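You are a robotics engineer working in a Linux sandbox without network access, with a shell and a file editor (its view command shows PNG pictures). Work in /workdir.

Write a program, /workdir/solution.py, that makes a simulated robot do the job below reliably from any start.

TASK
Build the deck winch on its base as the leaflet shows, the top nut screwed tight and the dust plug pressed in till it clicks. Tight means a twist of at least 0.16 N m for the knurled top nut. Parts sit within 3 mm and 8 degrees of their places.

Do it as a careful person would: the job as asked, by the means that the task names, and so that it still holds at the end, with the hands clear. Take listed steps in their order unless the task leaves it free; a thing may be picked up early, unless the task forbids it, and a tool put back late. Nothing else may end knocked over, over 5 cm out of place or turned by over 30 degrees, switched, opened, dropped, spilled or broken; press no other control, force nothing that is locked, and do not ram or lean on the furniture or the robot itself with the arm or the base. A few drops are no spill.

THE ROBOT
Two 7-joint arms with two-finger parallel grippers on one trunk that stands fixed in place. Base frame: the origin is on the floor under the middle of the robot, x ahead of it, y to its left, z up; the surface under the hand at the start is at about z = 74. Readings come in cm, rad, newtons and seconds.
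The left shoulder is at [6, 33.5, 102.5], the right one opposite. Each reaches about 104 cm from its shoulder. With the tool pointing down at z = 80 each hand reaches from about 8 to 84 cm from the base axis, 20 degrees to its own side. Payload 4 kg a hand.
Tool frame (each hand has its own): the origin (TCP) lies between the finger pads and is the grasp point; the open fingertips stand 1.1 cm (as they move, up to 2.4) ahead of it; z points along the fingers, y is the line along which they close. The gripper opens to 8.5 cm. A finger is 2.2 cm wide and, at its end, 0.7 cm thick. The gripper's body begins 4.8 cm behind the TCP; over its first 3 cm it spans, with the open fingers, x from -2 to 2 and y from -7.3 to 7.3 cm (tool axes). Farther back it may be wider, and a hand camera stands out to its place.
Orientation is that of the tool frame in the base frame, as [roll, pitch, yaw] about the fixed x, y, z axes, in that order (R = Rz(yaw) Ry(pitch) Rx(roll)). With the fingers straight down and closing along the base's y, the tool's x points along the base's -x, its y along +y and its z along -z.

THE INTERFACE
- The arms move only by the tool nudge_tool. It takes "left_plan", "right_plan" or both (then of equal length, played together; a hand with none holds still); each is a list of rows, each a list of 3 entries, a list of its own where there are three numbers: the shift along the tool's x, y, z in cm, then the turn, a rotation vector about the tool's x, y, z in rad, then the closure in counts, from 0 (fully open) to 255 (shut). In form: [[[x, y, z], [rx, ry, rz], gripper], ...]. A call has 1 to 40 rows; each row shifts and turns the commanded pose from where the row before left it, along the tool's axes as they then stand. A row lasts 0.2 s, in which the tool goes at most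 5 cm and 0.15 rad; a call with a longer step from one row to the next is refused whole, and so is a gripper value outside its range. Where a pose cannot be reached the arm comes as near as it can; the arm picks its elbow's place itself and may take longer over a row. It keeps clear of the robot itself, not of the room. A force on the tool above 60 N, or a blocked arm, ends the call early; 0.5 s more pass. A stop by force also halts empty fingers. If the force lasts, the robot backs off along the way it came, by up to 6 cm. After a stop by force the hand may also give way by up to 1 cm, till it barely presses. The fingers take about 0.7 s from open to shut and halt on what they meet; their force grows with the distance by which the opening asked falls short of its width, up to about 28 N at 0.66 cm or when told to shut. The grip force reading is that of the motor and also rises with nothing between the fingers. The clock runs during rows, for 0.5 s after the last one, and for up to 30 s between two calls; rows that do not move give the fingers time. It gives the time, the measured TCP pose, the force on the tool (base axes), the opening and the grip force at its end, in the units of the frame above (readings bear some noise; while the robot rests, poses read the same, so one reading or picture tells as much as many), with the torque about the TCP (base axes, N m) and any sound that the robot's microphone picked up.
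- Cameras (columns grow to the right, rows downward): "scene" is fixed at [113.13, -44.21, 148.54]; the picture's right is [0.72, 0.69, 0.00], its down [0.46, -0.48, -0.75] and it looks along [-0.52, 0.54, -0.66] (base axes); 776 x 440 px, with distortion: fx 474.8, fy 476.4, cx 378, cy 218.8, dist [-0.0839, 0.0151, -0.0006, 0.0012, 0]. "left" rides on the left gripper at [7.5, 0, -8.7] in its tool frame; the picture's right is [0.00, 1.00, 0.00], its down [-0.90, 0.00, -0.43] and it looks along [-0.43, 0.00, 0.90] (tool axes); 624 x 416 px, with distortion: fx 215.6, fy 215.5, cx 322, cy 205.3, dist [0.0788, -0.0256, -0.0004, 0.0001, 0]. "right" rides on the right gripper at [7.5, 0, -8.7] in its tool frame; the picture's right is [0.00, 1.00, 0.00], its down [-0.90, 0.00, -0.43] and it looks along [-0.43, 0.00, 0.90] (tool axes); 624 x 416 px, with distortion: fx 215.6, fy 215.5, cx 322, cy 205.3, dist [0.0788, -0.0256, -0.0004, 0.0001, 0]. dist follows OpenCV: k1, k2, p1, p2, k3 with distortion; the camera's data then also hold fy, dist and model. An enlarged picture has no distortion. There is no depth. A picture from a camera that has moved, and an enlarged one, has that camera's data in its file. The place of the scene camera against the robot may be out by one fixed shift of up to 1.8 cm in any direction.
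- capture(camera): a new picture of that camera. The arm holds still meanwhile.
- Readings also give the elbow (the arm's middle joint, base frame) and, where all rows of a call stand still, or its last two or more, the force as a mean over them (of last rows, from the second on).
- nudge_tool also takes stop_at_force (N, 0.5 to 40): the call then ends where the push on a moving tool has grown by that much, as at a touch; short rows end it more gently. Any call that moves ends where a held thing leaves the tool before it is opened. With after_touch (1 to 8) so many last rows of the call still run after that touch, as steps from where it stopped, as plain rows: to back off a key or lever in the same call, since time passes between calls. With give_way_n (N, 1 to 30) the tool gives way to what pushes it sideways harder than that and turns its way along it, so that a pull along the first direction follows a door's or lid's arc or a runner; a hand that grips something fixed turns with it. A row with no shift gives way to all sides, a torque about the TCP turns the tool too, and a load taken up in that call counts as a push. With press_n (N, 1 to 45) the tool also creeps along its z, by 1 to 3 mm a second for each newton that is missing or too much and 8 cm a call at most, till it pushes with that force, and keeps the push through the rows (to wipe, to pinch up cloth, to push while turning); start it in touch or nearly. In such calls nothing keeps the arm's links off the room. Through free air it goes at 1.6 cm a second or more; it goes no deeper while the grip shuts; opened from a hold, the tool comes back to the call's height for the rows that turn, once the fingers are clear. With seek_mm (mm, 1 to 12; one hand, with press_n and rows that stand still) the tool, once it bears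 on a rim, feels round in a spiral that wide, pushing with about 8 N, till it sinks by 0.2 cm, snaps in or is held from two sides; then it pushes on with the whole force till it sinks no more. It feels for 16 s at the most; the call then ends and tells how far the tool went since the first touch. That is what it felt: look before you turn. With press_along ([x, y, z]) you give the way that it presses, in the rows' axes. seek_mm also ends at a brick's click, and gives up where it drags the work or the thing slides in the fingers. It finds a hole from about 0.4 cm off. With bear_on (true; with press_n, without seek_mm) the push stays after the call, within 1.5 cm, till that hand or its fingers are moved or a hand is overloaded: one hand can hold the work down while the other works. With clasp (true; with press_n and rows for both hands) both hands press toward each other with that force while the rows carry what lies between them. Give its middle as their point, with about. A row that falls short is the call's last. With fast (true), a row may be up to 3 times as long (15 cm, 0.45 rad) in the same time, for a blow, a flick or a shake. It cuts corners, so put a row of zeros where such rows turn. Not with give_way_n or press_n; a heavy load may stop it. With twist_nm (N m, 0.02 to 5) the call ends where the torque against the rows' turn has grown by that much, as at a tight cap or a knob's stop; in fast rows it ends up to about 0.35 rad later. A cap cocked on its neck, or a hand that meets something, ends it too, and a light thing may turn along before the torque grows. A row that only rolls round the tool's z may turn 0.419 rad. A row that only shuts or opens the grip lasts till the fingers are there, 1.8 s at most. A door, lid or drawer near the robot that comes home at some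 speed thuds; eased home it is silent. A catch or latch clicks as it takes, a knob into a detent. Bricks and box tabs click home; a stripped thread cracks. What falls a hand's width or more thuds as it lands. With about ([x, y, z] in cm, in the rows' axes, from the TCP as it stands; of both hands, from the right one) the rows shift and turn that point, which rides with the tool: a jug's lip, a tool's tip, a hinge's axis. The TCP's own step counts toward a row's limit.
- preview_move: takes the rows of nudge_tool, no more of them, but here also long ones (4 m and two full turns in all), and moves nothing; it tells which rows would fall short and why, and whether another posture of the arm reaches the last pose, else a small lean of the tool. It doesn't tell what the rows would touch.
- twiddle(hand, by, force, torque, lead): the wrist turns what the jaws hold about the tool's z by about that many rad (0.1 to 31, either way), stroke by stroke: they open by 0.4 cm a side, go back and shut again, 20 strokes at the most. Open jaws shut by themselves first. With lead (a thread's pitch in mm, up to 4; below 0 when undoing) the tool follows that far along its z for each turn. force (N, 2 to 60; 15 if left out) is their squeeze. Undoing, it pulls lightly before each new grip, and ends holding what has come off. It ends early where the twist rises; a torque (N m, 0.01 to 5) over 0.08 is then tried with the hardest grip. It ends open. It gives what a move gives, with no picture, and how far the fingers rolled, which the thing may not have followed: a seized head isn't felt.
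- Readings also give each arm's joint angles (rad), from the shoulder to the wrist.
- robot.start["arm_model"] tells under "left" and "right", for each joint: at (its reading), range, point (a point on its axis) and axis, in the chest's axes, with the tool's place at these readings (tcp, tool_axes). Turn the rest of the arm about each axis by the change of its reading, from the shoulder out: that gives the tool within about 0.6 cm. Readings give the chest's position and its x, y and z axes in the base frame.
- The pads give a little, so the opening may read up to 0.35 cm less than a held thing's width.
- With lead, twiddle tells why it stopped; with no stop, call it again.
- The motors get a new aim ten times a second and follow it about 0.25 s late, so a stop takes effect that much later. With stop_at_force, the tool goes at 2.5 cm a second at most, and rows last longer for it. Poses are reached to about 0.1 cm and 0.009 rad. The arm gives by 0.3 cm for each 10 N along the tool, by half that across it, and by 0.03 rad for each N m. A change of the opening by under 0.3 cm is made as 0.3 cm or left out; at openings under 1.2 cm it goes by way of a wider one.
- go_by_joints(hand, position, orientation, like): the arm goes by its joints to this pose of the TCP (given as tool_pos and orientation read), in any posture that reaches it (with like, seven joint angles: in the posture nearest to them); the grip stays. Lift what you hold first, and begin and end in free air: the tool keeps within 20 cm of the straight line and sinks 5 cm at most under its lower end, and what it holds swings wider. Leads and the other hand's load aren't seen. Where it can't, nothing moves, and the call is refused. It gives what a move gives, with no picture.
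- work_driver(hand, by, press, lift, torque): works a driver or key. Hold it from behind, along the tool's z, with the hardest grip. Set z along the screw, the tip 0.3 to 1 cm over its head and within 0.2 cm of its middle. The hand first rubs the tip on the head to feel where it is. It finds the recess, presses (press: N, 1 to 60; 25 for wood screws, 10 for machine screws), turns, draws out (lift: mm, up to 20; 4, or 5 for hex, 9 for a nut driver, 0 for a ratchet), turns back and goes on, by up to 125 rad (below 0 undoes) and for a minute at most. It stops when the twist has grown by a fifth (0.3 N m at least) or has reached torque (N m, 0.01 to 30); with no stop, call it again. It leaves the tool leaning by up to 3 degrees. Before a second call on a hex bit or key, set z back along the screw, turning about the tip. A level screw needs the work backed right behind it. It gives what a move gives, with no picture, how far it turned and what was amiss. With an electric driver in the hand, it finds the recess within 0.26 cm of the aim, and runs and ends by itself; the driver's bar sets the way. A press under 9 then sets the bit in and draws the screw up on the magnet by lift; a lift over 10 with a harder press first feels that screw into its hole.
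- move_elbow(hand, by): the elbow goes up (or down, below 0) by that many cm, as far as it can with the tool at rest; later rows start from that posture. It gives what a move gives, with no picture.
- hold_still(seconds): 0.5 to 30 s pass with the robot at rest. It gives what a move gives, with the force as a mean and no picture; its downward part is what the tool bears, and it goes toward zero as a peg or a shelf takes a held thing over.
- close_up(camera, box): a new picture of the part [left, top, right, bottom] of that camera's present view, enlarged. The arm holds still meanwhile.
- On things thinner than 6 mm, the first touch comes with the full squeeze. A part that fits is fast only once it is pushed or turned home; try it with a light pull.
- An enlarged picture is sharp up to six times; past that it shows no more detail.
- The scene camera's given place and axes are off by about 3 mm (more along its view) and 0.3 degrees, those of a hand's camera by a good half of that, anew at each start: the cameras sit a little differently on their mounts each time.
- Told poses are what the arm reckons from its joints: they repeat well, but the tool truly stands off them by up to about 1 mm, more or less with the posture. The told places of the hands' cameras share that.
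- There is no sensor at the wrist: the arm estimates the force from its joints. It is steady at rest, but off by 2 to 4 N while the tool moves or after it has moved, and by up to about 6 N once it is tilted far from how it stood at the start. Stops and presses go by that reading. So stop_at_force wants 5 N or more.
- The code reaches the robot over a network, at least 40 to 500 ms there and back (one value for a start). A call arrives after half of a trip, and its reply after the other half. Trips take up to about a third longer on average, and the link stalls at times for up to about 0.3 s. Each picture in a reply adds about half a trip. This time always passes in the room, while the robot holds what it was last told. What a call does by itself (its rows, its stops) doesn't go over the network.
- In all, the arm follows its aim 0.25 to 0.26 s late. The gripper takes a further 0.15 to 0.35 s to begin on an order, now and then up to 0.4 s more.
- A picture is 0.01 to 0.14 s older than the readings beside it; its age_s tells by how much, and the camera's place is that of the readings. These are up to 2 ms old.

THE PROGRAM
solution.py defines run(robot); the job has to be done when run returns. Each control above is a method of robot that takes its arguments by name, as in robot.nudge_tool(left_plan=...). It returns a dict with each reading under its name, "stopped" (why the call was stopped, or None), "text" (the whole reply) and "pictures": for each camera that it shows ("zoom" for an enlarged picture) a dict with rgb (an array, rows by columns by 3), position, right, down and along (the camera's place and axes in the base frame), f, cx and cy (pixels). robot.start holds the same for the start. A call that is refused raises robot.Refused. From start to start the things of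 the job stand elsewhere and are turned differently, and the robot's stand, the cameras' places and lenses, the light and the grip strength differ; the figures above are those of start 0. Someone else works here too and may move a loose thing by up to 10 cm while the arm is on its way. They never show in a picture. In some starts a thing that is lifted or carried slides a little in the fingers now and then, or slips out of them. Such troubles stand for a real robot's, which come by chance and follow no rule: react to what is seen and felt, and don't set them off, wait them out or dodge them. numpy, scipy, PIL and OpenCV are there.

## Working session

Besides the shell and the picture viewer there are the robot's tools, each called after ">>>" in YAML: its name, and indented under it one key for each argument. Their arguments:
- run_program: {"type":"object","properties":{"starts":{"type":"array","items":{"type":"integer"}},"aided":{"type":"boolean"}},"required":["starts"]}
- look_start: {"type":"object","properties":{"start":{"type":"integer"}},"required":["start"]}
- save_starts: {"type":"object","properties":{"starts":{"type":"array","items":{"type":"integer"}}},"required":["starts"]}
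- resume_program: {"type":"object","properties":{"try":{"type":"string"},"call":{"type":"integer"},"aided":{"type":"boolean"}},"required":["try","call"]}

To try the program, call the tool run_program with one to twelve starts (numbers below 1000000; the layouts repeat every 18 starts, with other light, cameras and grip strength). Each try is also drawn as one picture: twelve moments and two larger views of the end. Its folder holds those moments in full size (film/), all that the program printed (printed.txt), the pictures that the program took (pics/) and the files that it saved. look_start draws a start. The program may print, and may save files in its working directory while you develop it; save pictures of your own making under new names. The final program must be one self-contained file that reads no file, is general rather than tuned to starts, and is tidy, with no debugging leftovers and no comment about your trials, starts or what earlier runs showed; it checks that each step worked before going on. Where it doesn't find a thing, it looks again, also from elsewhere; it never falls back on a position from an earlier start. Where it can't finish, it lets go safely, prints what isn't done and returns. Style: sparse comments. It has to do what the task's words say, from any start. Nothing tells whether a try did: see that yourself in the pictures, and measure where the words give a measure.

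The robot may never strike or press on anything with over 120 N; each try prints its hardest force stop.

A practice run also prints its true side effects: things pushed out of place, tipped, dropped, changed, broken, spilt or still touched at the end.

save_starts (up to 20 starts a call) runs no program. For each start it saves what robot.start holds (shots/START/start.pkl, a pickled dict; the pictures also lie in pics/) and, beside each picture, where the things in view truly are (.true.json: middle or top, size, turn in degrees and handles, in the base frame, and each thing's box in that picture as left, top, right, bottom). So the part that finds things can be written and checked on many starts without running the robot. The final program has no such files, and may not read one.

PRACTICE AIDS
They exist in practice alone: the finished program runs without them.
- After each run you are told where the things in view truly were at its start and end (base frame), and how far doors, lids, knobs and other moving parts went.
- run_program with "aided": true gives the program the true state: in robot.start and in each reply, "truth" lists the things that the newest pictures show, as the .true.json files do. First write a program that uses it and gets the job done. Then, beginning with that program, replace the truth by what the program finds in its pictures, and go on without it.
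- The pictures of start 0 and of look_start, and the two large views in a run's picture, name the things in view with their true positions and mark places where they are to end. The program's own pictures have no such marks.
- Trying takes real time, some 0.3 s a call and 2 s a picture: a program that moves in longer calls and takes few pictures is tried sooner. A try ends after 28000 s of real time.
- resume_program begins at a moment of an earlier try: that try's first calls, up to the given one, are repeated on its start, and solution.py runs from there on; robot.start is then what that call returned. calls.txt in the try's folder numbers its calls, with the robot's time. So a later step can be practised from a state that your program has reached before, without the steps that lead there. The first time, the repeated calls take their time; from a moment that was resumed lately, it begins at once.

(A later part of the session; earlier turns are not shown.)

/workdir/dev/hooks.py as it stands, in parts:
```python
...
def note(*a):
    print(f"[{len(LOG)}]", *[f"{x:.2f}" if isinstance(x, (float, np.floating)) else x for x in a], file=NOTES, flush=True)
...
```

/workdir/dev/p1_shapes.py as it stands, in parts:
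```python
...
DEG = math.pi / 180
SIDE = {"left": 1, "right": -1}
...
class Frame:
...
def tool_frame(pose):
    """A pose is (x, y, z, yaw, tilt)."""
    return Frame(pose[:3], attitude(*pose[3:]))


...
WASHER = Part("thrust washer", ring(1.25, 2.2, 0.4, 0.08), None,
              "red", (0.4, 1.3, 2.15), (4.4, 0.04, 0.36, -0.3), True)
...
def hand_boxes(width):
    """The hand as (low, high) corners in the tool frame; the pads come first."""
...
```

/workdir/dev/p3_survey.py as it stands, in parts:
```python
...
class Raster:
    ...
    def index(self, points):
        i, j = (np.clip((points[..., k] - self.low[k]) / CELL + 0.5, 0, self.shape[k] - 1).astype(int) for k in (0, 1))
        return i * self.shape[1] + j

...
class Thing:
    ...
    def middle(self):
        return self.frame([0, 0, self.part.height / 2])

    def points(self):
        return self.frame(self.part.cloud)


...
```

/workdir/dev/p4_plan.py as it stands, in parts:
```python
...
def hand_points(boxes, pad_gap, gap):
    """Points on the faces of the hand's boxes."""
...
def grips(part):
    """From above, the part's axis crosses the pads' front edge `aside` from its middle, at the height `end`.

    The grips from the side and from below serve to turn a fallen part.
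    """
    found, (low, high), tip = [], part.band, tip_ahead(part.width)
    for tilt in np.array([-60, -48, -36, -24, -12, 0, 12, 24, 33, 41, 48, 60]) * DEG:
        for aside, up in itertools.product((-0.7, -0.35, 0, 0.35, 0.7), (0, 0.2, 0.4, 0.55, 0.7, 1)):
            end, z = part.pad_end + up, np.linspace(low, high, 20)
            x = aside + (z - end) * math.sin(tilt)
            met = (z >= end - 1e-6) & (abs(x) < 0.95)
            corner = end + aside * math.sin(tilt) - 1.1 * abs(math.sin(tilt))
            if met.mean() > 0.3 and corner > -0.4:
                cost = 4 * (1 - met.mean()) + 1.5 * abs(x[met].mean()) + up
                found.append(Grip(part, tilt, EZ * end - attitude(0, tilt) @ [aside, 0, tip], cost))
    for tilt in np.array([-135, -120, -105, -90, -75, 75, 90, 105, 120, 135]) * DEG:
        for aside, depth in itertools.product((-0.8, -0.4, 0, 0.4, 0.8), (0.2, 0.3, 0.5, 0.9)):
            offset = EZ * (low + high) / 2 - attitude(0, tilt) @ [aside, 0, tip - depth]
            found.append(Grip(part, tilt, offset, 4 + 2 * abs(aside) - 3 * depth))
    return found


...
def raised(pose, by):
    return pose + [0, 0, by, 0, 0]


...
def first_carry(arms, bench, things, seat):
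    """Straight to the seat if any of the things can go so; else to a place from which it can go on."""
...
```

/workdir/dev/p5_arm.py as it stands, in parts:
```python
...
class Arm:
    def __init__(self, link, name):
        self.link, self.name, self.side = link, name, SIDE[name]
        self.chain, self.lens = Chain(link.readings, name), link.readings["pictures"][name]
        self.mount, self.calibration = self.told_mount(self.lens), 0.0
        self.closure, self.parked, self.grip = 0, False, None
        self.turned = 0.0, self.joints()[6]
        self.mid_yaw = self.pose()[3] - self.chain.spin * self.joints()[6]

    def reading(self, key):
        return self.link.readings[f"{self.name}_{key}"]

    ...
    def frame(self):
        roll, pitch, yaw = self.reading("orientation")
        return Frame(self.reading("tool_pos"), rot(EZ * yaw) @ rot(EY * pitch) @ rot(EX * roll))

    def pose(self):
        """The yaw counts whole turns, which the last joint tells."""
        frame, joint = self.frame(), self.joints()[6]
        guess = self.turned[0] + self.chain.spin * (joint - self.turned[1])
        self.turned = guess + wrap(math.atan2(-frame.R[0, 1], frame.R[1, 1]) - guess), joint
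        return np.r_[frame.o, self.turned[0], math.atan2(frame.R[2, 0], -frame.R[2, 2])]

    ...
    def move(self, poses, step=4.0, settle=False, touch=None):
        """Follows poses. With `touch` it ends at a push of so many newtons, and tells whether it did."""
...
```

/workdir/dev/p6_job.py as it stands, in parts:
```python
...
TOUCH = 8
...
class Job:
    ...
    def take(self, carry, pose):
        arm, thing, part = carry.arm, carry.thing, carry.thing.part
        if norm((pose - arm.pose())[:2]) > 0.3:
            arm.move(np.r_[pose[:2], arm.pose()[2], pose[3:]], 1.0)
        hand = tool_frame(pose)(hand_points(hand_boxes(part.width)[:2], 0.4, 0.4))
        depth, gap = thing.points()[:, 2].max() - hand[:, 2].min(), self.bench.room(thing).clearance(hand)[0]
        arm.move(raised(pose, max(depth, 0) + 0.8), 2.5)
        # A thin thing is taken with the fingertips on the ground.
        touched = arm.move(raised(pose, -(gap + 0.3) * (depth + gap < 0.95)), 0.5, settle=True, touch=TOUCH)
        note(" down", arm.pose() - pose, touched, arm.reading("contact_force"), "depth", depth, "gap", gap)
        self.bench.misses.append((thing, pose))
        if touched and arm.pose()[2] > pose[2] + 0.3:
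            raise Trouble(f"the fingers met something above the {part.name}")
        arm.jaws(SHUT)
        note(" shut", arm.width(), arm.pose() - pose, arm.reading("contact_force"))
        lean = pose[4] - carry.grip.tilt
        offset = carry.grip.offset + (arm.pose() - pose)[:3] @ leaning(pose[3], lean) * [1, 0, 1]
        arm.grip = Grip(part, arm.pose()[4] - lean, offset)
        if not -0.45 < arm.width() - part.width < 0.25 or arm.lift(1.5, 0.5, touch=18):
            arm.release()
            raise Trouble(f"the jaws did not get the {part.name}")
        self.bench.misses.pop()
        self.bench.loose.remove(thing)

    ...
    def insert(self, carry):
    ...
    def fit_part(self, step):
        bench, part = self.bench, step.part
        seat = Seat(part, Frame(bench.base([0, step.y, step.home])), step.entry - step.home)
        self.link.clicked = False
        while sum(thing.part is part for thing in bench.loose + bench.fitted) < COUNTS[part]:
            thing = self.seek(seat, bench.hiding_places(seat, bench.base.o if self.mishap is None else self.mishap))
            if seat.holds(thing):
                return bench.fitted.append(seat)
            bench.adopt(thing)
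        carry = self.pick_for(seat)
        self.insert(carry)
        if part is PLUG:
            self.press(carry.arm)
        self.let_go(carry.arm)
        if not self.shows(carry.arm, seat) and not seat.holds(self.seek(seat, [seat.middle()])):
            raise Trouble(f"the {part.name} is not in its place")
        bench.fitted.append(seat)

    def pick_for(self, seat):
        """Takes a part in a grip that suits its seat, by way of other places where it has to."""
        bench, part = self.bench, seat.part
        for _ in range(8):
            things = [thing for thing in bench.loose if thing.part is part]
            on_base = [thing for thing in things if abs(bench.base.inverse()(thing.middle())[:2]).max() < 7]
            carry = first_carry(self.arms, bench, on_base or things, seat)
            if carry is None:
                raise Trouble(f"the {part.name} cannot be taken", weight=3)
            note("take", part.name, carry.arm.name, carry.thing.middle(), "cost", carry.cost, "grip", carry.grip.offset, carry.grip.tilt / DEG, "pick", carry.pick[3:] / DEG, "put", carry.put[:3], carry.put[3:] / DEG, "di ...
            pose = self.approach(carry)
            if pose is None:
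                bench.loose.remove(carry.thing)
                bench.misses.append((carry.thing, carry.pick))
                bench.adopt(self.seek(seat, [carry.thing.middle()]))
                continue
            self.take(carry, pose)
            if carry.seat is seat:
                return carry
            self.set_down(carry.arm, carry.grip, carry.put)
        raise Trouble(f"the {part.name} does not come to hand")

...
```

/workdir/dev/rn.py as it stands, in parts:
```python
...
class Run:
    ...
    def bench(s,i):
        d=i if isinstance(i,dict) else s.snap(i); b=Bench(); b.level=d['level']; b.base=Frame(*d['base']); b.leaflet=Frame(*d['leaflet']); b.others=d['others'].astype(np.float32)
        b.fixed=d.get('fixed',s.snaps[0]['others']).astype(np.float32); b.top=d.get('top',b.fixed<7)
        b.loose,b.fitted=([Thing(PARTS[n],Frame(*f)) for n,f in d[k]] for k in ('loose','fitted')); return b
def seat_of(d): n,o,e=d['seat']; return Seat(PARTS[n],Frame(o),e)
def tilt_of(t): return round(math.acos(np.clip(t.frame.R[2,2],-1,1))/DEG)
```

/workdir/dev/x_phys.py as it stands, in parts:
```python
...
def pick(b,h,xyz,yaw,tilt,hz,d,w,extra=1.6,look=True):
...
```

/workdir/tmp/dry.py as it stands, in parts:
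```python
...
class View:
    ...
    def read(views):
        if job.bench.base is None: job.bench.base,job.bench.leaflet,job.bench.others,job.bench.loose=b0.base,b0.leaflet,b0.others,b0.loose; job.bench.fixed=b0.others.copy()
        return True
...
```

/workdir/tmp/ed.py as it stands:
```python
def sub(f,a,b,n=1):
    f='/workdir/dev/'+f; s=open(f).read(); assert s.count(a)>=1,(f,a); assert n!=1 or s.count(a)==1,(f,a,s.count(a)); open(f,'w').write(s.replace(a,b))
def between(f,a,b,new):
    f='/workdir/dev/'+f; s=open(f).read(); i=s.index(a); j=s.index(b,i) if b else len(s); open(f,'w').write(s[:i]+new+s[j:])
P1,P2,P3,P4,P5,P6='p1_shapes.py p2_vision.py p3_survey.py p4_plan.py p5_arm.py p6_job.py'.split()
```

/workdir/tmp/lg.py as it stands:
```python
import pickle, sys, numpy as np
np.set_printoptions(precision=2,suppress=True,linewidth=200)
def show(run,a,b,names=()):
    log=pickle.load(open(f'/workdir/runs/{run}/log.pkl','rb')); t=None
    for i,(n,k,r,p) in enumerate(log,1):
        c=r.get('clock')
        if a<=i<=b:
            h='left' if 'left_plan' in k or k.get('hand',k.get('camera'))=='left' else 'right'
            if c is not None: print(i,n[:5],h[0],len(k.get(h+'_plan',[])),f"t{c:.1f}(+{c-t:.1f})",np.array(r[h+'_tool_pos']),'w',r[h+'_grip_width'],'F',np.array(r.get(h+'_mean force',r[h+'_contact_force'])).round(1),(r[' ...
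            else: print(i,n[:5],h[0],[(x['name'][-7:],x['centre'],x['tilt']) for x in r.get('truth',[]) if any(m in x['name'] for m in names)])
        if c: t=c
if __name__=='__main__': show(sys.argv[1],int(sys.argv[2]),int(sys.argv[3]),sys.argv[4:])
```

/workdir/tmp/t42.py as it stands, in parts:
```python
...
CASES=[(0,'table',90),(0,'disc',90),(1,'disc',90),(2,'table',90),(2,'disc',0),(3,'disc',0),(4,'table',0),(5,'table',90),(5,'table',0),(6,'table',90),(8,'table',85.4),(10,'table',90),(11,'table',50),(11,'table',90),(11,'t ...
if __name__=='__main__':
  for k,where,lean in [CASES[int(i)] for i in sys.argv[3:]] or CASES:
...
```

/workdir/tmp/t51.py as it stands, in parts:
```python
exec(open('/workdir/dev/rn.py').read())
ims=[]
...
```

View /workdir/tmp/a.png

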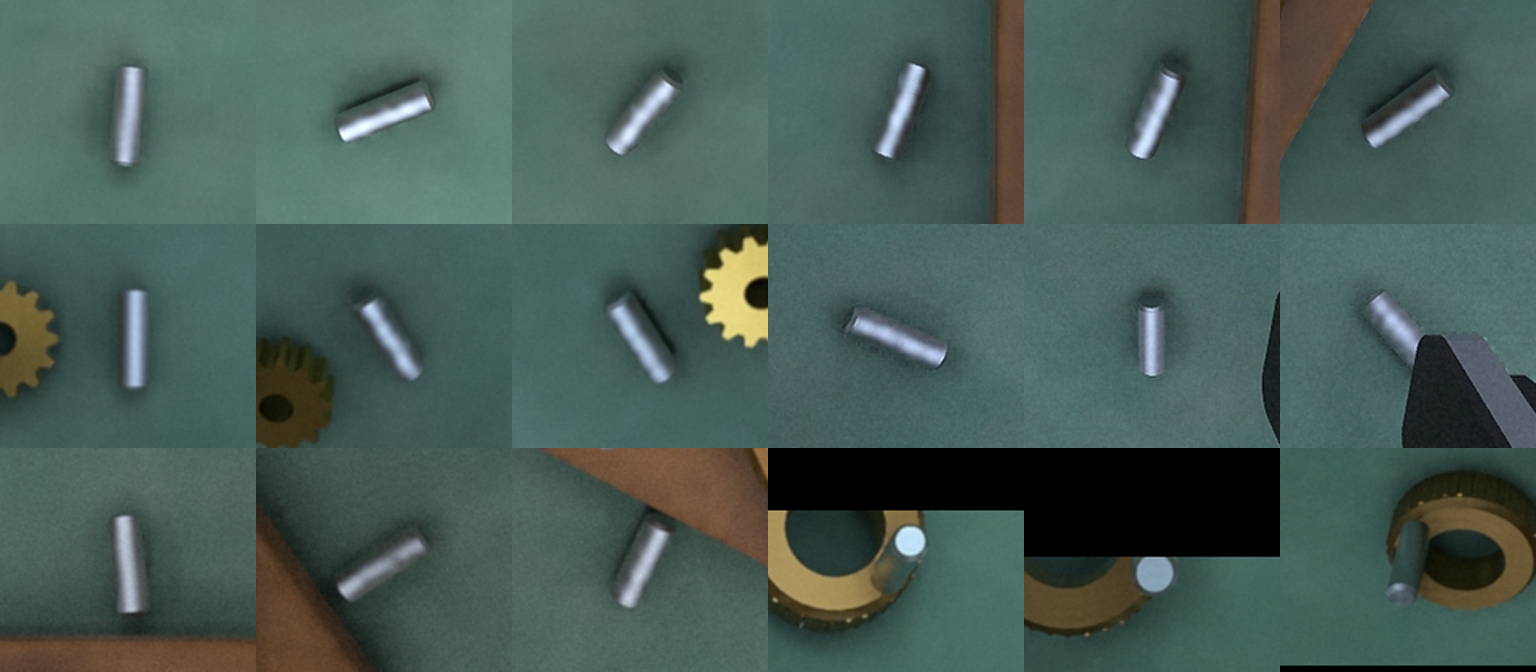

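```bash
cd /workdir && for d in runs/022_*; do grep -A3 "take thrust" $d/printed.txt | cut -c1-210 | head -4 | tr '\n' '|' | sed 's/  */ /g' | cut -c1-330; echo; done; echo; for d in runs/023_*; do grep -A3 "take thrust" $d/notes.txt | cut -c1-210 | head -4 | tr '\n' '|' | sed 's/  */ /g' | cut -c1-380; echo; done; grep -n "def grips" -A22 bak/dev_ctx4/p4_plan.py; grep -n "WASHER =" -A2 bak/dev_ctx4/p1_shapes.py
```

```text
[110] take thrust washer right [ 66.06 -17.93 74.86] cost 5.84 offset [ 0.91 -0. 1.75] tilt 33.00 yaws -180.00 -105.00|[115] look [-0.02 -0.05 0. ] 0.65|[117] down [-0.05 -0.02 0.09 0. 0. ] False [2.1, 1.4, -0.2]|[118] shut 4.39 [-0.04 -0.01 0.11 0. 0. ] [2.3, 1.4, -0.4]|

[122] take thrust washer right [ 66.04 -27.95 74.82] cost 4.60 offset [ 0.58 -0. 1.86] tilt 24.00 yaws -180.00 -105.00|[125] look [-0.05 0.01 0. ] 0.67|[127] down [-0.03 -0.03 0.04 -0. 0. ] False [1.1, 0.0, 1.1]|[128] shut 4.39 [-0.02 -0.02 0.07 -0. 0. ] [1.1, -0.4, 0.9]|

[124] take thrust washer left [58.78 23.1 74.83] cost 2.86 offset [-0. -0. 1.91] tilt 0.00 yaws 180.00 105.00|[129] look [ 0.18 -0.15 0. ] 0.60|[132] down [ 0.01 -0.02 0.1 0. 0. ] False [2.3, 1.3, 0.3]|[133] shut 4.42 [ 0.02 -0.03 0.13 0. 0. ] [2.2, 1.4, 2.9]|

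[103] take thrust washer right [ 66.04 -17.9 74.82] cost 5.46 offset [ 0.91 -0. 1.75] tilt 33.00 yaws -180.00 -105.00|[106] look [-0.04 0.06 0. ] 0.50|[108] down [ 0.06 -0.02 -0. 0. 0. ] False [2.4, 4.0, 0.4]|[109] shut 4.39 [ 0.06 0.01 0.02 0. -0. ] [1.8, 3.2, 0.8]|

[115] take thrust washer right [ 66.12 -23.1 74.87] cost 3.33 offset [ 0.58 -0. 1.86] tilt 24.00 yaws -180.00 -105.00|[120] look [-0.09 0.04 0. ] 0.64|[122] down [-0.01 0. 0.05 -0. 0. ] False [-1.1, 0.0, -0.2]|[123] shut 4.40 [-0.01 0. 0.06 -0. 0. ] [-1.1, 0.0, -0.1]|

[103] take thrust washer left [58.86 22.89 74.81] cost 2.53 offset [-0. -0. 1.91] tilt 0.00 yaws 180.00 105.00|[106] look [0.1 0.09 0. ] 0.59|[108] down [0.02 0.02 0.05 0. 0. ] False [1.1, 0.3, -1.2]|[109] shut 4.39 [ 0.02 0.02 0.06 -0. 0. ] [1.1, 0.3, -1.1]|

[104] take thrust washer left [64.01 18.12 74.82] cost 3.58 offset [ 0.58 -0. 1.86] tilt 24.00 yaws 180.00 120.00|[109] look [-0.03 -0.05 0. ] 0.63|[111] down [-0. 0.02 0.06 -0. 0. ] False [-0.9, 0.1, -0.1]|[112] shut 4.40 [ 0.01 0.01 0.08 -0. 0.01] [-0.9, 0.1, -0.2]|

[119] take thrust washer left [63.34 17.96 74.86] cost 5.58 offset [ 0.58 -0. 1.86] tilt 24.00 yaws 180.00 120.00|[124] look [ 0.01 -0.1 0. ] 0.62|[126] down [0.03 0.03 0.03 0.01 0. ] False [-0.3, -1.1, -0.2]|[127] shut 4.40 [0.03 0.04 0.03 0.01 0. ] [-0.3, -1.1, -0.2]|

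[99] take thrust washer left [ 66.32 -12.92 74.82] cost 3.43 offset [ 0.58 -0. 1.86] tilt 24.00 yaws 180.00 105.00|[102] look [ 0.02 -0.06 0. ] 0.65|[104] down [ 0.01 0.02 0.07 0. -0. ] False [-0.2, 0.5, 0.3]|[105] shut 4.41 [ 0. -0.03 0.05 0. 0. ] [-0.1, 0.3, 0.7]|

[119] take thrust washer left [63.98 17.99 74.85] cost 5.65 offset [ 0.58 -0. 1.86] tilt 24.00 yaws 180.00 105.00|[124] look [ 0.02 -0.02 0. ] 0.66|[126] down [ 0.01 0.07 0.06 -0. 0. ] False [-1.2, 0.1, 1.7]|[127] shut 4.42 [-0.02 0.04 0.06 -0. -0. ] [-1.7, -0.3, 2.2]|

[147] take thrust washer left [63.85 18.04 74.84] cost 5.58 offset [ 0.58 -0. 1.86] tilt 24.00 yaws 180.00 120.00|[152] look [ 0.01 -0.03 0. ] 0.67|[154] down [-0.01 -0. 0.05 -0. 0. ] False [0.8, 3.4, 1.7]|[155] shut 4.40 [-0.01 -0. 0.08 -0. 0. ] [0.7, 3.4, 1.9]|

[103] take thrust washer left [64.01 18.03 74.85] cost 5.58 offset [ 0.58 -0. 1.86] tilt 24.00 yaws 180.00 120.00|[108] look [-0.04 -0.03 0. ] 0.65|[110] down [ 0.01 -0.05 0.08 -0. 0. ] False [-0.5, -2.0, 1.5]|[111] shut 4.40 [0.03 0.05 0.03 0. 0. ] [-1.0, -1.8, 1.9]|


[490] take thrust washer left [58.91 22.91 75.04] cost 4.47 grip [-0. -0. 1.91] 0.00 pick [180. 0.] put [56.99 -7.01 80.25] [105. 0.] direct|[493] look [0.14 0.04 0. ] 0.65 0.62|[495] down [ 0.06 0.07 0.2 -0. 0. ] False [1.8, -0.8, 1.2] depth 0.70 gap -0.45|[496] shut 4.39 [ 0.09 0.06 0.25 0. -0.01] [1.5, -0.4, 3.0]|

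[533] take thrust washer left [58.9 23.04 75.05] cost 4.87 grip [-0. -0. 1.91] 0.00 pick [180. 0.] put [57.05 -6.98 80.26] [105. 0.] direct|[538] look [ 0.12 -0.03 0. ] 0.34 0.64|[540] down [ 0.04 -0.1 0.19 -0. -0.01] False [1.1, -0.8, 0.2] depth 0.70 gap -0.45|[541] shut 4.40 [ 0.04 -0.1 0.24 -0. 0. ] [-0.4, -0.7, 2.6]|

[483] take thrust washer left [58.84 23.07 75.04] cost 4.86 grip [-0. -0. 1.91] 0.00 pick [180. 0.] put [57.02 -7.06 80.25] [105. 0.] direct|[488] look [ 0.15 -0.08 0. ] 0.38 0.61|[490] down [-0.03 -0.05 0.16 -0. 0. ] False [1.7, -0.1, 1.0] depth 0.70 gap -0.45|[491] shut 4.42 [-0.02 -0.05 0.18 -0. 0. ] [1.5, -0.2, 0.9]|



[911] take thrust washer right [ 65.89 -17.85 75.05] cost 5.01 grip [0.9 0. 2.12] 24.00 pick [-180. 24.] put [67.74 11.11 80.47] [-105. 24.] direct|[913] look [ 0. -0.15 0. ] 0.19 0.66|[915] down [ 0.02 0.01 0.2 -0.01 0. ] False [0.6, -2.0, -0.8] depth 0.75 gap -0.50|[916] * nudge_tool stopped in row 1 (right hand): the held thing left the tool; the commanded pose is now the me

[361] take thrust washer left [64. 18.07 75.03] cost 5.82 grip [ 0.46 -0. 2.06] 12.00 pick [180. 12.] put [ 61.8 -11.58 80.39] [105. 12.] direct|[366] look [-0.02 -0.01 0. ] 0.28 0.62|[368] down [ 0.03 -0.03 0.15 0. -0. ] False [-1.5, 1.3, -1.2] depth 0.73 gap -0.48|[369] * nudge_tool stopped in row 1 (left hand): the held thing left the tool; the commanded pose is now the meas

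[634] take thrust washer left [63.38 17.93 75.04] cost 5.79 grip [ 0.46 -0. 2.06] 12.00 pick [180. 12.] put [ 61.89 -11.55 80.41] [105. 12.] direct|[639] look [-0.01 -0.05 0. ] 0.69 0.63|[641] down [-0.01 -0.01 0.2 0. 0.01] False [-1.1, 0.5, -1.3] depth 0.73 gap -0.48|[642] shut 0.00 [0.26 0.1 0.82 0. 0.01] [-0.5, 1.0, 7.2]|

[180] take thrust washer left [ 66.31 -12.86 75.03] cost 4.46 grip [0.9 0. 2.12] 24.00 pick [180. 24.] put [67.8 17.89 80.45] [105. 24.] direct|[183] look [ 0.02 -0.12 0. ] 0.78 0.64|[185] down [ 0.01 -0.04 0.2 0. 0. ] False [-0.3, -0.9, 0.3] depth 0.75 gap -0.50|[186] shut 0.00 [ 0.11 -0.18 0.85 0. 0.01] [-0.1, 0.8, 5.4]|


[573] take thrust washer left [64. 17.96 75.05] cost 5.82 grip [ 0.46 -0. 2.06] 12.00 pick [180. 12.] put [ 61.84 -11.59 80.41] [105. 12.] direct|[578] look [0.02 0.03 0. ] 0.62 0.66|[580] down [ 0. -0.07 0.24 0. 0. ] False [1.4, -1.9, 0.5] depth 0.73 gap -0.48|[581] shut 1.00 [ 0.18 -0.13 0.61 -0. 0.01] [0.8, -2.7, 6.8]|


51:def grips(part):
52-    """The part's axis crosses the pads' front edge `aside` from its middle, at the height `end`."""
53-    found, (low, high) = [], part.band
54-    for tilt in np.array([-60, -48, -36, -24, -12, 0, 12, 24, 33, 41, 48, 60]) * DEG:
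55-        R = attitude(0, tilt)
56-        for aside, end in itertools.product((-0.7, -0.35, 0, 0.35, 0.7), part.pad_end + np.array([0, 0.2, 0.4, 0.65, 1])):
57-            z = np.linspace(low, high, 20)
58-            x = aside + (z - end) * math.sin(tilt)
59-            met = (z >= end - 1e-6) & (abs(x) < 0.95)
60-            if met.mean() > 0.3:
61-                cost = (4 * (1 - met.mean()) + 1.5 * abs(x[met].mean()) + (tilt / 0.7) ** 2 + end - part.pad_end)
62-                found.append(Grip(part, tilt, EZ * end - R @ [aside, 0, tip_ahead(part.width)], cost))
63-    return found
64-
65-
66-def stances(part, frame):
67-    """A part's place as (foot, yaws of the jaws, lean), in each way that it can be read."""
68-    axis = frame.R[:, 2]
69-    if axis[2] > 0.95:
70-        return [(frame.o, YAWS, 0.0)]
71-    if axis[2] < -0.95:
72-        return [(frame.o, YAWS, lean) for lean in (-math.pi, math.pi)]
73-    ends = [(frame.o, axis)] + [(frame.o + axis * part.height, -axis)] * part.two_way
174:WASHER = Part("thrust washer", ring(1.25, 2.2, 0.4, 0.08), None,
175-              "red", (0.4, 1.3, 2.15), (4.4, 0.04, 0.36, -0.3), True)
176-BEARING = Part("roller bearing", ring(1.25, 1.8, 1.8, 0.12), None,
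```

```bash
cd /workdir && for d in runs/022_*; do echo $d $(grep -c "take thrust" $d/printed.txt) $(grep -A14 "take thrust" $d/printed.txt | grep -E "hold|sink" | head -3 | cut -c1-110 | tr '\n' '|' | sed 's/  */ /g'); done; python3 - <<'E'
import sys; sys.path.insert(0,'/workdir/tmp')
from lg import show
show('022_start0',116,122); show('022_start7',125,131)
E
```

```text
runs/022_start0 1 [123] hold [0.01 0.01 0.01] -0.02 0.57|[123] hold [0.01 0.01 0.01]|[125] sink [ 0.02 0.06 -0.03] False [-0.6, 0.5, 3.6] 4.39|
runs/022_start10 1 [133] hold [-0.01 0. 0.05] -0.10 0.63|[133] hold [-0.01 0. 0.05]|[135] sink [0.03 0.07 0.03] False [-1.3, -1.2, 6.7] 4.39|
runs/022_start12 4 [251] hold [0.07 0.01 0.15] 0.42 0.48|[251] hold [0.09 0.01 0.13]|[253] sink [ 0.01 -0.02 -0.32] False [-0.1, -2.4, 1.7] 3.58|
runs/022_start14 2 [114] hold [-0.02 -0. 0.04] 0.81 0.54|[114] hold [-0.02 -0. 0.03]|[157] hold [0.03 0. 0.01] -0.01 0.55|
runs/022_start16 1 [128] hold [ 0. 0.01 -0.05] 0.13 0.59|[128] hold [ 0. 0.01 -0.05]|[131] sink [ 0.03 -0.02 -0.04] False [-0.8, 0.1, 3.0] 4.40|
runs/022_start17 1 [114] hold [ 0.02 -0.01 -0.05] -0.01 0.56|[114] hold [ 0.02 -0.01 -0.05]|[117] sink [ 0.01 -0.03 0.03] False [0.3, 0.0, 5.7] 4.39|
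runs/022_start3 1 [117] hold [ 0.01 -0.01 -0.02] -0.08 0.58|[117] hold [ 0.01 -0.01 -0.02]|[119] sink [ 0. 0.05 -0.06] False [0.2, 1.3, 2.6] 4.40|
runs/022_start4 1 [132] hold [ 0.04 -0. -0.05] -0.03 0.58|[132] hold [ 0.04 -0. -0.05]|[136] sink [-0.08 -0.02 -0.03] False [0.2, 1.5, 0.7] 4.40|
runs/022_start5 1 [110] hold [-0.06 -0. 0. ] -0.17 0.58|[110] hold [-0.06 -0. 0. ]|[112] sink [ 0. -0.02 -0.03] False [-1.8, -0.3, 5.0] 4.41|
runs/022_start6 1 [132] hold [-0.03 0. -0.01] -0.03 0.62|[132] hold [-0.03 0. -0.01]|[134] sink [ 0.03 -0.06 0.04] False [-1.4, 0.3, 5.6] 4.42|
runs/022_start7 3
runs/022_start8 1 [116] hold [-0.04 -0. 0.01] -0.08 0.60|[116] hold [-0.04 -0. 0.02]|[120] sink [ 0.02 -0.06 0.03] False [-2.2, 1.3, 3.7] 4.40|
116 nudge r 5 t213.2(+1.7) [ 65.14 -17.93  78.49] w 5.44 F [0.7 0.9 0.8]   
117 nudge r 7 t215.2(+2.0) [ 65.08 -18.    76.7 ] w 5.44 F [ 2.3  1.4 -0.3]   
118 nudge r 1 t217.0(+1.8) [ 65.09 -17.99  76.72] w 4.39 F [ 2.2  1.4 -0.4]   
119 nudge r 6 t218.8(+1.8) [ 65.14 -17.91  78.16] w 4.39 F [1.2 2.  0. ]   
120 nudge r 5 t220.4(+1.6) [ 65.11 -17.96  84.52] w 4.39 F [2.1 1.6 0.7]   
121 nudge r 19 t224.8(+4.4) [67.8  11.03 88.19] w 4.39 F [1.6 2.2 2. ]   
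122 nudge r 6 t226.7(+1.9) [67.81 11.05 87.61] w 4.39 F [ 1.6  1.3 -1.5]   
125 nudge r 9 t264.1(+2.8) [62.03 -8.3  79.44] w 2.8 F [-0.8  0.7  5.5]   
126 nudge r 1 t265.9(+1.8) [62.03 -8.3  79.43] w 3.76 F [0.3 1.2 1.8]   
127 nudge r 8 t268.5(+2.6) [62.01 -8.32 81.15] w 3.76 F [ 0.   1.1 -2.6]   
128 close r []
129 nudge r 3 t270.8(+2.3) [61.97 -8.29 84.4 ] w 3.76 F [-0.2  1.2 -1.5]   
130 nudge r 16 t274.8(+4.0) [75.28 -3.87 84.54] w 3.76 F [-0.8  0.6 -0.7]   
131 close r []
```

```bash
cd /workdir && for s in 14 7 12; do echo "== $s"; grep -A12 "take thrust" runs/022_start$s/printed.txt | cut -c1-170 | sed 's/  */ /g' | grep -vE "survey|base \[|hold" | head -28; done
```

```text
== 14
[103] take thrust washer right [ 66.04 -17.9 74.82] cost 5.46 offset [ 0.91 -0. 1.75] tilt 33.00 yaws -180.00 -105.00
[106] look [-0.04 0.06 0. ] 0.50
[108] down [ 0.06 -0.02 -0. 0. 0. ] False [2.4, 4.0, 0.4]
[109] shut 4.39 [ 0.06 0.01 0.02 0. -0. ] [1.8, 3.2, 0.8]
[110] TROUBLE the right arm fell short
[111] TROUBLE the right arm fell short
[147] take thrust washer left [ 52.9 -11.12 74.02] cost 5.76 offset [0. 0. 2.31] tilt 0.00 yaws 60.00 60.00
[149] look [-0.09 -0.01 0. ] 0.58
[151] down [-0.01 -0. 0.02 -0. -0. ] False [-0.4, -0.6, 1.5]
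[152] shut 4.39 [ 0.03 -0.03 0. -0. -0. ] [-0.7, 0.3, 0.1]
[158] aim [ 0.05 -0.04 0. ] -0.00
[159] aim [-0.02 0.01 0.01] 0.17
[160] sink [-0.04 0.03 0.01] False [-0.8, 0.1, 6.5] 4.39
[163] check [-0.07 0.04 0.05] 0.56
[163] take roller bearing left [52. 0.4 74.02] cost 0.27 offset [0. 0. 2.67] tilt 0.00 yaws 45.00 45.00
[166] look [-0.06 -0.02 0. ] 0.53
== 7
[147] take thrust washer left [63.85 18.04 74.84] cost 5.58 offset [ 0.58 -0. 1.86] tilt 24.00 yaws 180.00 120.00
[152] look [ 0.01 -0.03 0. ] 0.67
[154] down [-0.01 -0. 0.05 -0. 0. ] False [0.8, 3.4, 1.7]
[155] shut 4.40 [-0.01 -0. 0.08 -0. 0. ] [0.7, 3.4, 1.9]
[158] * nudge_tool stopped in row 9 (left hand): the held thing left the tool; the commanded pose is now the measured one {'heard': 'thud'}
[158] TROUBLE the thrust washer left the fingers
[186] take thrust washer right [62.86 3.9 74.04] cost 5.64 offset [0. 0. 2.31] tilt 0.00 yaws -60.00 -60.00
[188] look [ 0.04 -0.05 0. ] 0.64
[190] down [ 0. 0.05 0.09 -0.01 -0. ] False [0.5, -0.6, 1.5]
[191] shut 0.00 [ 0.04 0.11 0.42 -0.01 -0. ] [-1.8, -0.8, 6.6]
[192] TROUBLE the jaws did not shut on the thrust washer
[221] take thrust washer right [63.89 4.53 74.04] cost 6.15 offset [0. 0. 2.31] tilt 0.00 yaws -60.00 -60.00
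[223] look [ 0.08 -0.06 0. ] 0.63
[225] down [ 0.02 0.03 -0.04 0. 0. ] False [0.2, 0.2, 1.3]
[226] shut 4.36 [ 0.03 0.04 -0. 0. 0. ] [0.2, 0.1, 1.3]
[228] * nudge_tool None {'heard': 'thud'}
[228] TROUBLE the thrust washer left the fingers
[229] * nudge_tool stopped in row 1 (right hand): the held thing left the tool; the commanded pose is now the measured one {}
[229] TROUBLE the right arm was stopped: stopped in row 1 (right hand): the held thing left the tool; the commanded pose is now the measured one
[229] SKIPPED thrust washer
[229] take roller bearing right [44.13 20.95 74.04] cost 1.57 offset [0. 0. 2.67] tilt 0.00 yaws -60.00 -60.00
[231] look [-0.01 -0.03 0. ] 0.58
[233] down [ 0.01 -0.04 -0.05 -0.01 0. ] False [0.7, 0.3, 1.4]
[234] shut 3.60 [-0.04 -0.01 -0.03 -0.01 -0. ] [0.6, 0.8, 1.0]
== 12
[124] take thrust washer left [58.78 23.1 74.83] cost 2.86 offset [-0. -0. 1.91] tilt 0.00 yaws 180.00 105.00
[129] look [ 0.18 -0.15 0. ] 0.60
[132] down [ 0.01 -0.02 0.1 0. 0. ] False [2.3, 1.3, 0.3]
[133] shut 4.42 [ 0.02 -0.03 0.13 0. 0. ] [2.2, 1.4, 2.9]
[136] * nudge_tool stopped in row 12 (left hand): the held thing left the tool; the commanded pose is now the measured one {'heard': 'thud'}
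[136] TROUBLE the thrust washer left the fingers
[164] take thrust washer right [57.13 3.92 74.03] cost 5.06 offset [0. 0. 2.31] tilt 0.00 yaws -60.00 -60.00
[166] look [ 0.19 -0.15 0. ] 0.65
[168] down [-0.01 0.04 0.07 0.01 -0. ] False [1.1, -0.3, 1.8]
[169] shut 0.00 [ 0.17 0.11 0.42 0.01 -0. ] [1.4, 0.9, 7.5]
[170] TROUBLE the jaws did not shut on the thrust washer
[199] take thrust washer right [57.1 3.82 74.03] cost 5.06 offset [0. 0. 2.31] tilt 0.00 yaws -60.00 -60.00
[201] look [ 0.16 -0.07 0. ] 0.64
[203] down [ 0.05 -0.02 -0.01 0. -0. ] False [-0.3, 0.1, 1.4]
[204] shut 0.00 [-0.01 -0. 0.4 0. -0. ] [-1.4, -0.6, 7.4]
[205] TROUBLE the jaws did not shut on the thrust washer
[234] take thrust washer right [57.55 4.01 74.03] cost 5.07 offset [0. 0. 2.31] tilt 0.00 yaws -60.00 -60.00
[236] look [ 0.16 -0.1 0. ] 0.64
[238] down [0.03 0.03 0.08 0. 0. ] False [0.2, -0.8, 2.5]
[239] shut 0.00 [ 0.1 0.05 0.41 -0. 0. ] [-0.1, 0.0, 6.3]
[240] TROUBLE the jaws did not shut on the thrust washer
[240] SKIPPED thrust washer
[240] take roller bearing right [ 68.24 -14.47 74.03] cost 0.06 offset [0. 0. 2.67] tilt 0.00 yaws -45.00 -45.00
[243] look [-0.01 0.13 0. ] 0.57
[245] down [ 0.02 0. 0.07 -0. 0. ] False [0.4, -0.4, 2.4]
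[246] shut 3.58 [ 0.03 -0.05 0.05 0. -0. ] [1.6, 0.8, 1.3]
```

```bash
cd /workdir && for s in 1 11 12 8 5; do echo "== $s"; grep -A4 "take thrust" runs/023_start$s/notes.txt | cut -c1-190 | sed 's/  */ /g' | grep -vE "survey|base \[|hold|--" | head -22; done
```

```text
== 1
[490] take thrust washer left [58.91 22.91 75.04] cost 4.47 grip [-0. -0. 1.91] 0.00 pick [180. 0.] put [56.99 -7.01 80.25] [105. 0.] direct
[493] look [0.14 0.04 0. ] 0.65 0.62
[495] down [ 0.06 0.07 0.2 -0. 0. ] False [1.8, -0.8, 1.2] depth 0.70 gap -0.45
[496] shut 4.39 [ 0.09 0.06 0.25 0. -0.01] [1.5, -0.4, 3.0]
== 11
[533] take thrust washer left [58.9 23.04 75.05] cost 4.87 grip [-0. -0. 1.91] 0.00 pick [180. 0.] put [57.05 -6.98 80.26] [105. 0.] direct
[538] look [ 0.12 -0.03 0. ] 0.34 0.64
[540] down [ 0.04 -0.1 0.19 -0. -0.01] False [1.1, -0.8, 0.2] depth 0.70 gap -0.45
[541] shut 4.40 [ 0.04 -0.1 0.24 -0. 0. ] [-0.4, -0.7, 2.6]
[545] DROP thrust washer from [ 1.02 20.74 3.18] tip -10.30
[575] take thrust washer left [57.92 13.78 74.25] cost 4.19 grip [0. 0. 2.46] 0.00 pick [120. 0.] put [57.05 -6.98 80.81] [120. 0.] direct
[577] look [ 0.11 -0.03 0. ] 0.27 0.65
[579] down [ 0. 0.01 -0.45 0. 0. ] False [-0.9, -1.0, 0.0] depth 0.15 gap 0.25
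[580] shut 4.36 [ 0.01 -0.01 -0.32 0. 0.01] [0.9, -1.0, 2.9]
== 12
[483] take thrust washer left [58.84 23.07 75.04] cost 4.86 grip [-0. -0. 1.91] 0.00 pick [180. 0.] put [57.02 -7.06 80.25] [105. 0.] direct
[488] look [ 0.15 -0.08 0. ] 0.38 0.61
[490] down [-0.03 -0.05 0.16 -0. 0. ] False [1.7, -0.1, 1.0] depth 0.70 gap -0.45
[491] shut 4.42 [-0.02 -0.05 0.18 -0. 0. ] [1.5, -0.2, 0.9]
== 8
[573] take thrust washer left [64. 17.96 75.05] cost 5.82 grip [ 0.46 -0. 2.06] 12.00 pick [180. 12.] put [ 61.84 -11.59 80.41] [105. 12.] direct
[578] look [0.02 0.03 0. ] 0.62 0.66
[580] down [ 0. -0.07 0.24 0. 0. ] False [1.4, -1.9, 0.5] depth 0.73 gap -0.48
[581] shut 1.00 [ 0.18 -0.13 0.61 -0. 0.01] [0.8, -2.7, 6.8]
[582] TROUBLE the jaws did not get the thrust washer None
[611] take thrust washer left [62.27 19.74 74.25] cost 10.20 grip [0.22 0. 2.56] -12.00 pick [120. -12.] put [ 62.18 -11.98 80.91] [ 15. -12.] direct
[613] look [-0.16 0.15 0. ] 7.34 0.34
[619] identify thrust washer at [62. 20. 74.] -> 0.48 [62.28 19.61 74.77] 10 true [((62.3, 19.6, 74.8), 10)]
[619] take thrust washer left [62.28 19.61 74.77] cost 6.77 grip [0.9 0. 2.27] 24.00 pick [143.13 34.2 ] put [ 61.32 -11.4 80.62] [135. 24.] direct
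[622] look [0.01 0.03 0. ] 0.29 0.61
[624] down [-0.01 0.1 0.04 -0. 0. ] False [0.3, 0.6, 1.4] depth 1.14 gap 0.15
[625] shut 0.96 [0.21 0.31 0.47 0. 0. ] [0.1, 1.4, 6.6]
[626] TROUBLE the jaws did not get the thrust washer None
[655] take thrust washer left [60.6 18.92 75.05] cost 7.69 grip [1.54 0. 1.84] 24.00 pick [180. 24.] put [ 61.56 -10.55 80.19] [105. 24.] direct
[657] look [0.23 0.05 0. ] 4.16 0.43
[663] identify thrust washer at [61. 19. 75.] -> 0.54 [60.86 18.96 74.72] 14 true [((60.9, 18.9, 74.7), 15)]
[663] take thrust washer left [60.86 18.96 74.72] cost 4.97 grip [-0.46 -0. 2.06] -12.00 pick [153.14 1.84] put [ 61.96 -11.58 80.41] [270. -12.] direct
[665] look [ 0.03 -0.01 0. ] 0.60 0.59
[667] down [0.06 0.05 0.09 0. 0. ] False [0.1, -1.6, 1.1] depth 1.03 gap 0.34
[668] * nudge_tool stopped in row 1 (left hand): the held thing left the tool; the commanded pose is now the measured one {}
[668] shut 1.44 [ 0.17 -0.02 0.54 0. 0. ] [1.1, -0.8, 1.0]
[698] take thrust washer left [60.35 17.3 75.05] cost 3.70 grip [ 0.46 -0. 2.06] 12.00 pick [15. 12.] put [ 61.84 -11.59 80.41] [105. 12.] direct
== 5
[180] take thrust washer left [ 66.31 -12.86 75.03] cost 4.46 grip [0.9 0. 2.12] 24.00 pick [180. 24.] put [67.8 17.89 80.45] [105. 24.] direct
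[183] look [ 0.02 -0.12 0. ] 0.78 0.64
[185] down [ 0.01 -0.04 0.2 0. 0. ] False [-0.3, -0.9, 0.3] depth 0.75 gap -0.50
[186] shut 0.00 [ 0.11 -0.18 0.85 0. 0.01] [-0.1, 0.8, 5.4]
[187] TROUBLE the jaws did not get the thrust washer None
```

```bash
cd /workdir && cp -r dev bak/dev_ctx5 && python3 - <<'E'
exec(open('tmp/ed.py').read())
sub(P4,"corner > -0.4:","corner > -0.62:")
between(P6,"        hand = tool_frame(pose)(hand_points","        self.bench.misses.append((thing, pose))",'''        tips = tool_frame(pose)(hand_points(hand_boxes(part.width)[:2], 2, 2))[:, 2].min()
        heights = thing.points()[:, 2]
        arm.move(raised(pose, max(heights.max() - tips, 0) + 0.8), 2.5)
        # The pads' edges are rounded, so a thin thing is taken as deep as the ground lets them go.
        deeper = np.clip(tips - thing.middle()[2] + 0.55, 0, 0.6) if part is WASHER or np.ptp(heights) < 1 else 0
        touched = arm.move(raised(pose, -deeper), 0.5, settle=True, touch=TOUCH)
        note(" down", arm.pose() - pose, touched, arm.reading("contact_force"), "deeper", deeper)
''')
E
cat > tmp/t52.py <<'E'
exec(open('/workdir/dev/rn.py').read())
from scipy.spatial.transform import Rotation as Rot
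class L:
    def __init__(s,st): s.readings=dict(st)
def arms_at(R,sn):
    st=dict(R.start); st['pictures']={h:dict(p,rgb=np.zeros((416,624,3))) for h,p in st['pictures'].items()}
    link=L(st); arms=[Arm(link,h) for h in SIDE]; link.readings=dict(R.last[sn['call']])
    for a,d in zip(arms,sn['arms']): a.turned,a.parked,a.mid_yaw,a.mount=d['turned'],d['parked'],d['mid_yaw'],Frame(*d['mount'])
    return arms
def desc(c,seat): return None if c is None else f"{c.arm.name[0]} c{c.cost:.1f} off {c.grip.offset.round(2)} tilt {c.grip.tilt/DEG:.0f} pick {(c.pick[3:]/DEG).round()} {'direct' if c.seat is seat else 'relay %s %d'%(c.seat.frame.o.round(),tilt_of(c.seat))}"
if __name__=='__main__':
  for d in sorted(glob.glob('runs/023_*')):
    R=Run(d[5:])
    for l in R.notes:
        if 'cannot be taken' in l:
            call=int(l[1:l.index(']')]); sn=[s for s in R.snaps if s['label']=='pick_for' and s['call']<=call][-1]
            b=R.bench(sn); seat=seat_of(sn); things=[t for t in b.loose if t.part is seat.part]; t0=time.time()
            c=first_carry(arms_at(R,sn),b,things,seat)
            print(d[14:],call,sn['call'],seat.part.name,[(t.middle().round(1),tilt_of(t)) for t in things],desc(c,seat),round(time.time()-t0))
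E
python3 tmp/t52.py
```

```text
1 232 232 gear pin [(array([ 93.4, -56.3,  75.4]), 57)] None 4
1 360 360 gear pin [(array([ 93.9, -58.7,  74.9]), 56)] None 4
1 788 788 drive shaft [(array([ 55.9, -28.1,  75. ]), 85)] None 4
1 816 816 drum [(array([ 57.8, -34.4,  77.5]), 0)] r c0.6 off [0.   0.   6.45] tilt 0 pick [-60.   0.] direct 0
11 301 301 gear pin [(array([ 93.2, -60.2,  74.8]), 34)] None 4
11 417 417 gear pin [(array([ 93. , -62.3,  74.6]), 51)] None 4
12 261 261 gear [(array([53.8, -3.3, 76.3]), 79), (array([64.5,  1.5, 74.6]), 1)] l c6.9 off [-0.84  0.    3.06] tilt -12 pick [240. -12.] direct 0
15 196 196 gear pin [(array([ 92.8, -64.8,  78.9]), 63)] None 5
15 326 326 gear pin [(array([ 93.7, -64.6,  74.8]), 29)] None 4
2 126 126 gear pin [(array([31.9, 65. , 75.3]), 0)] None 4
2 152 152 gear pin [(array([ 34.4, -47.6,  75.3]), 0)] None 4
2 647 647 gear [(array([64.2, 19.6, 74.6]), 0)] None 3
2 981 981 thrust washer [(array([ 66.3, -16. ,  74.2]), 0)] None 2
2 1007 1007 roller bearing [(array([54.5,  6.4, 74.9]), 0), (array([51.6, -6.3, 74.9]), 0)] l c0.8 off [0.14 0.   2.69] tilt 12 pick [105.  12.] direct 2
3 219 219 gear [(array([76. , 16.2, 74.6]), 0), (array([ 66.6, -10.5,  76.6]), 79)] l c4.8 off [0.19 0.   2.73] tilt -12 pick [ 15. -12.] direct 0
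3 399 399 thrust washer [(array([63.8, 16.4, 74.2]), 0)] None 2
3 425 425 roller bearing [(array([42.6,  7.2, 74.9]), 0), (array([65.4, 30.1, 74.9]), 0)] r c0.8 off [0.   0.   2.67] tilt 0 pick [-60.   0.] direct 1
3 772 772 bearing spacer [(array([ 93.7, -37.3,  82.8]), 97)] None 5
3 865 865 bearing spacer [(array([ 98.9, -63.5,  73.1]), 77)] None 5
4 222 222 gear pin [(array([ 98.1, -63.3,  76.1]), 30)] None 4
4 519 519 gear pin [(array([96.2, 32.1, 74.1]), 67)] None 5
4 672 672 thrust washer [(array([63.9, 16.1, 74.2]), 0)] None 2
4 698 698 roller bearing [(array([44.9, 26.1, 74.9]), 0), (array([62.1, 26.9, 74.9]), 0)] l c1.8 off [0.14 0.   2.69] tilt 12 pick [135.  12.] direct 1
4 953 953 drive shaft [(array([98.2, 48.9, 77.2]), 0)] None 4
4 1171 1163 dust plug [(array([62.1, 21.2, 74.9]), 0)] l c3.7 off [0.66 0.   3.04] tilt 24 pick [105.  24.] direct 0
4 1207 1199 dust plug [(array([62.1, 21.3, 74.9]), 0)] l c3.9 off [0.98 0.   2.9 ] tilt 24 pick [105.  24.] direct 0
5 216 216 thrust washer [(array([ 67.1, -13.8,  75. ]), 0)] None 2
5 242 242 roller bearing [(array([86.4, -4.1, 74.9]), 0), (array([67.1, -4.5, 74.9]), 0)] l c1.2 off [0.14 0.   2.69] tilt 12 pick [135.  12.] direct 1
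8 235 235 gear pin [(array([95.6, 42. , 75.4]), 32)] None 4
8 392 392 gear pin [(array([96.1, 32.1, 74.8]), 40)] None 4
8 538 538 gear pin [(array([96.1, 31. , 74.7]), 29)] None 4
```

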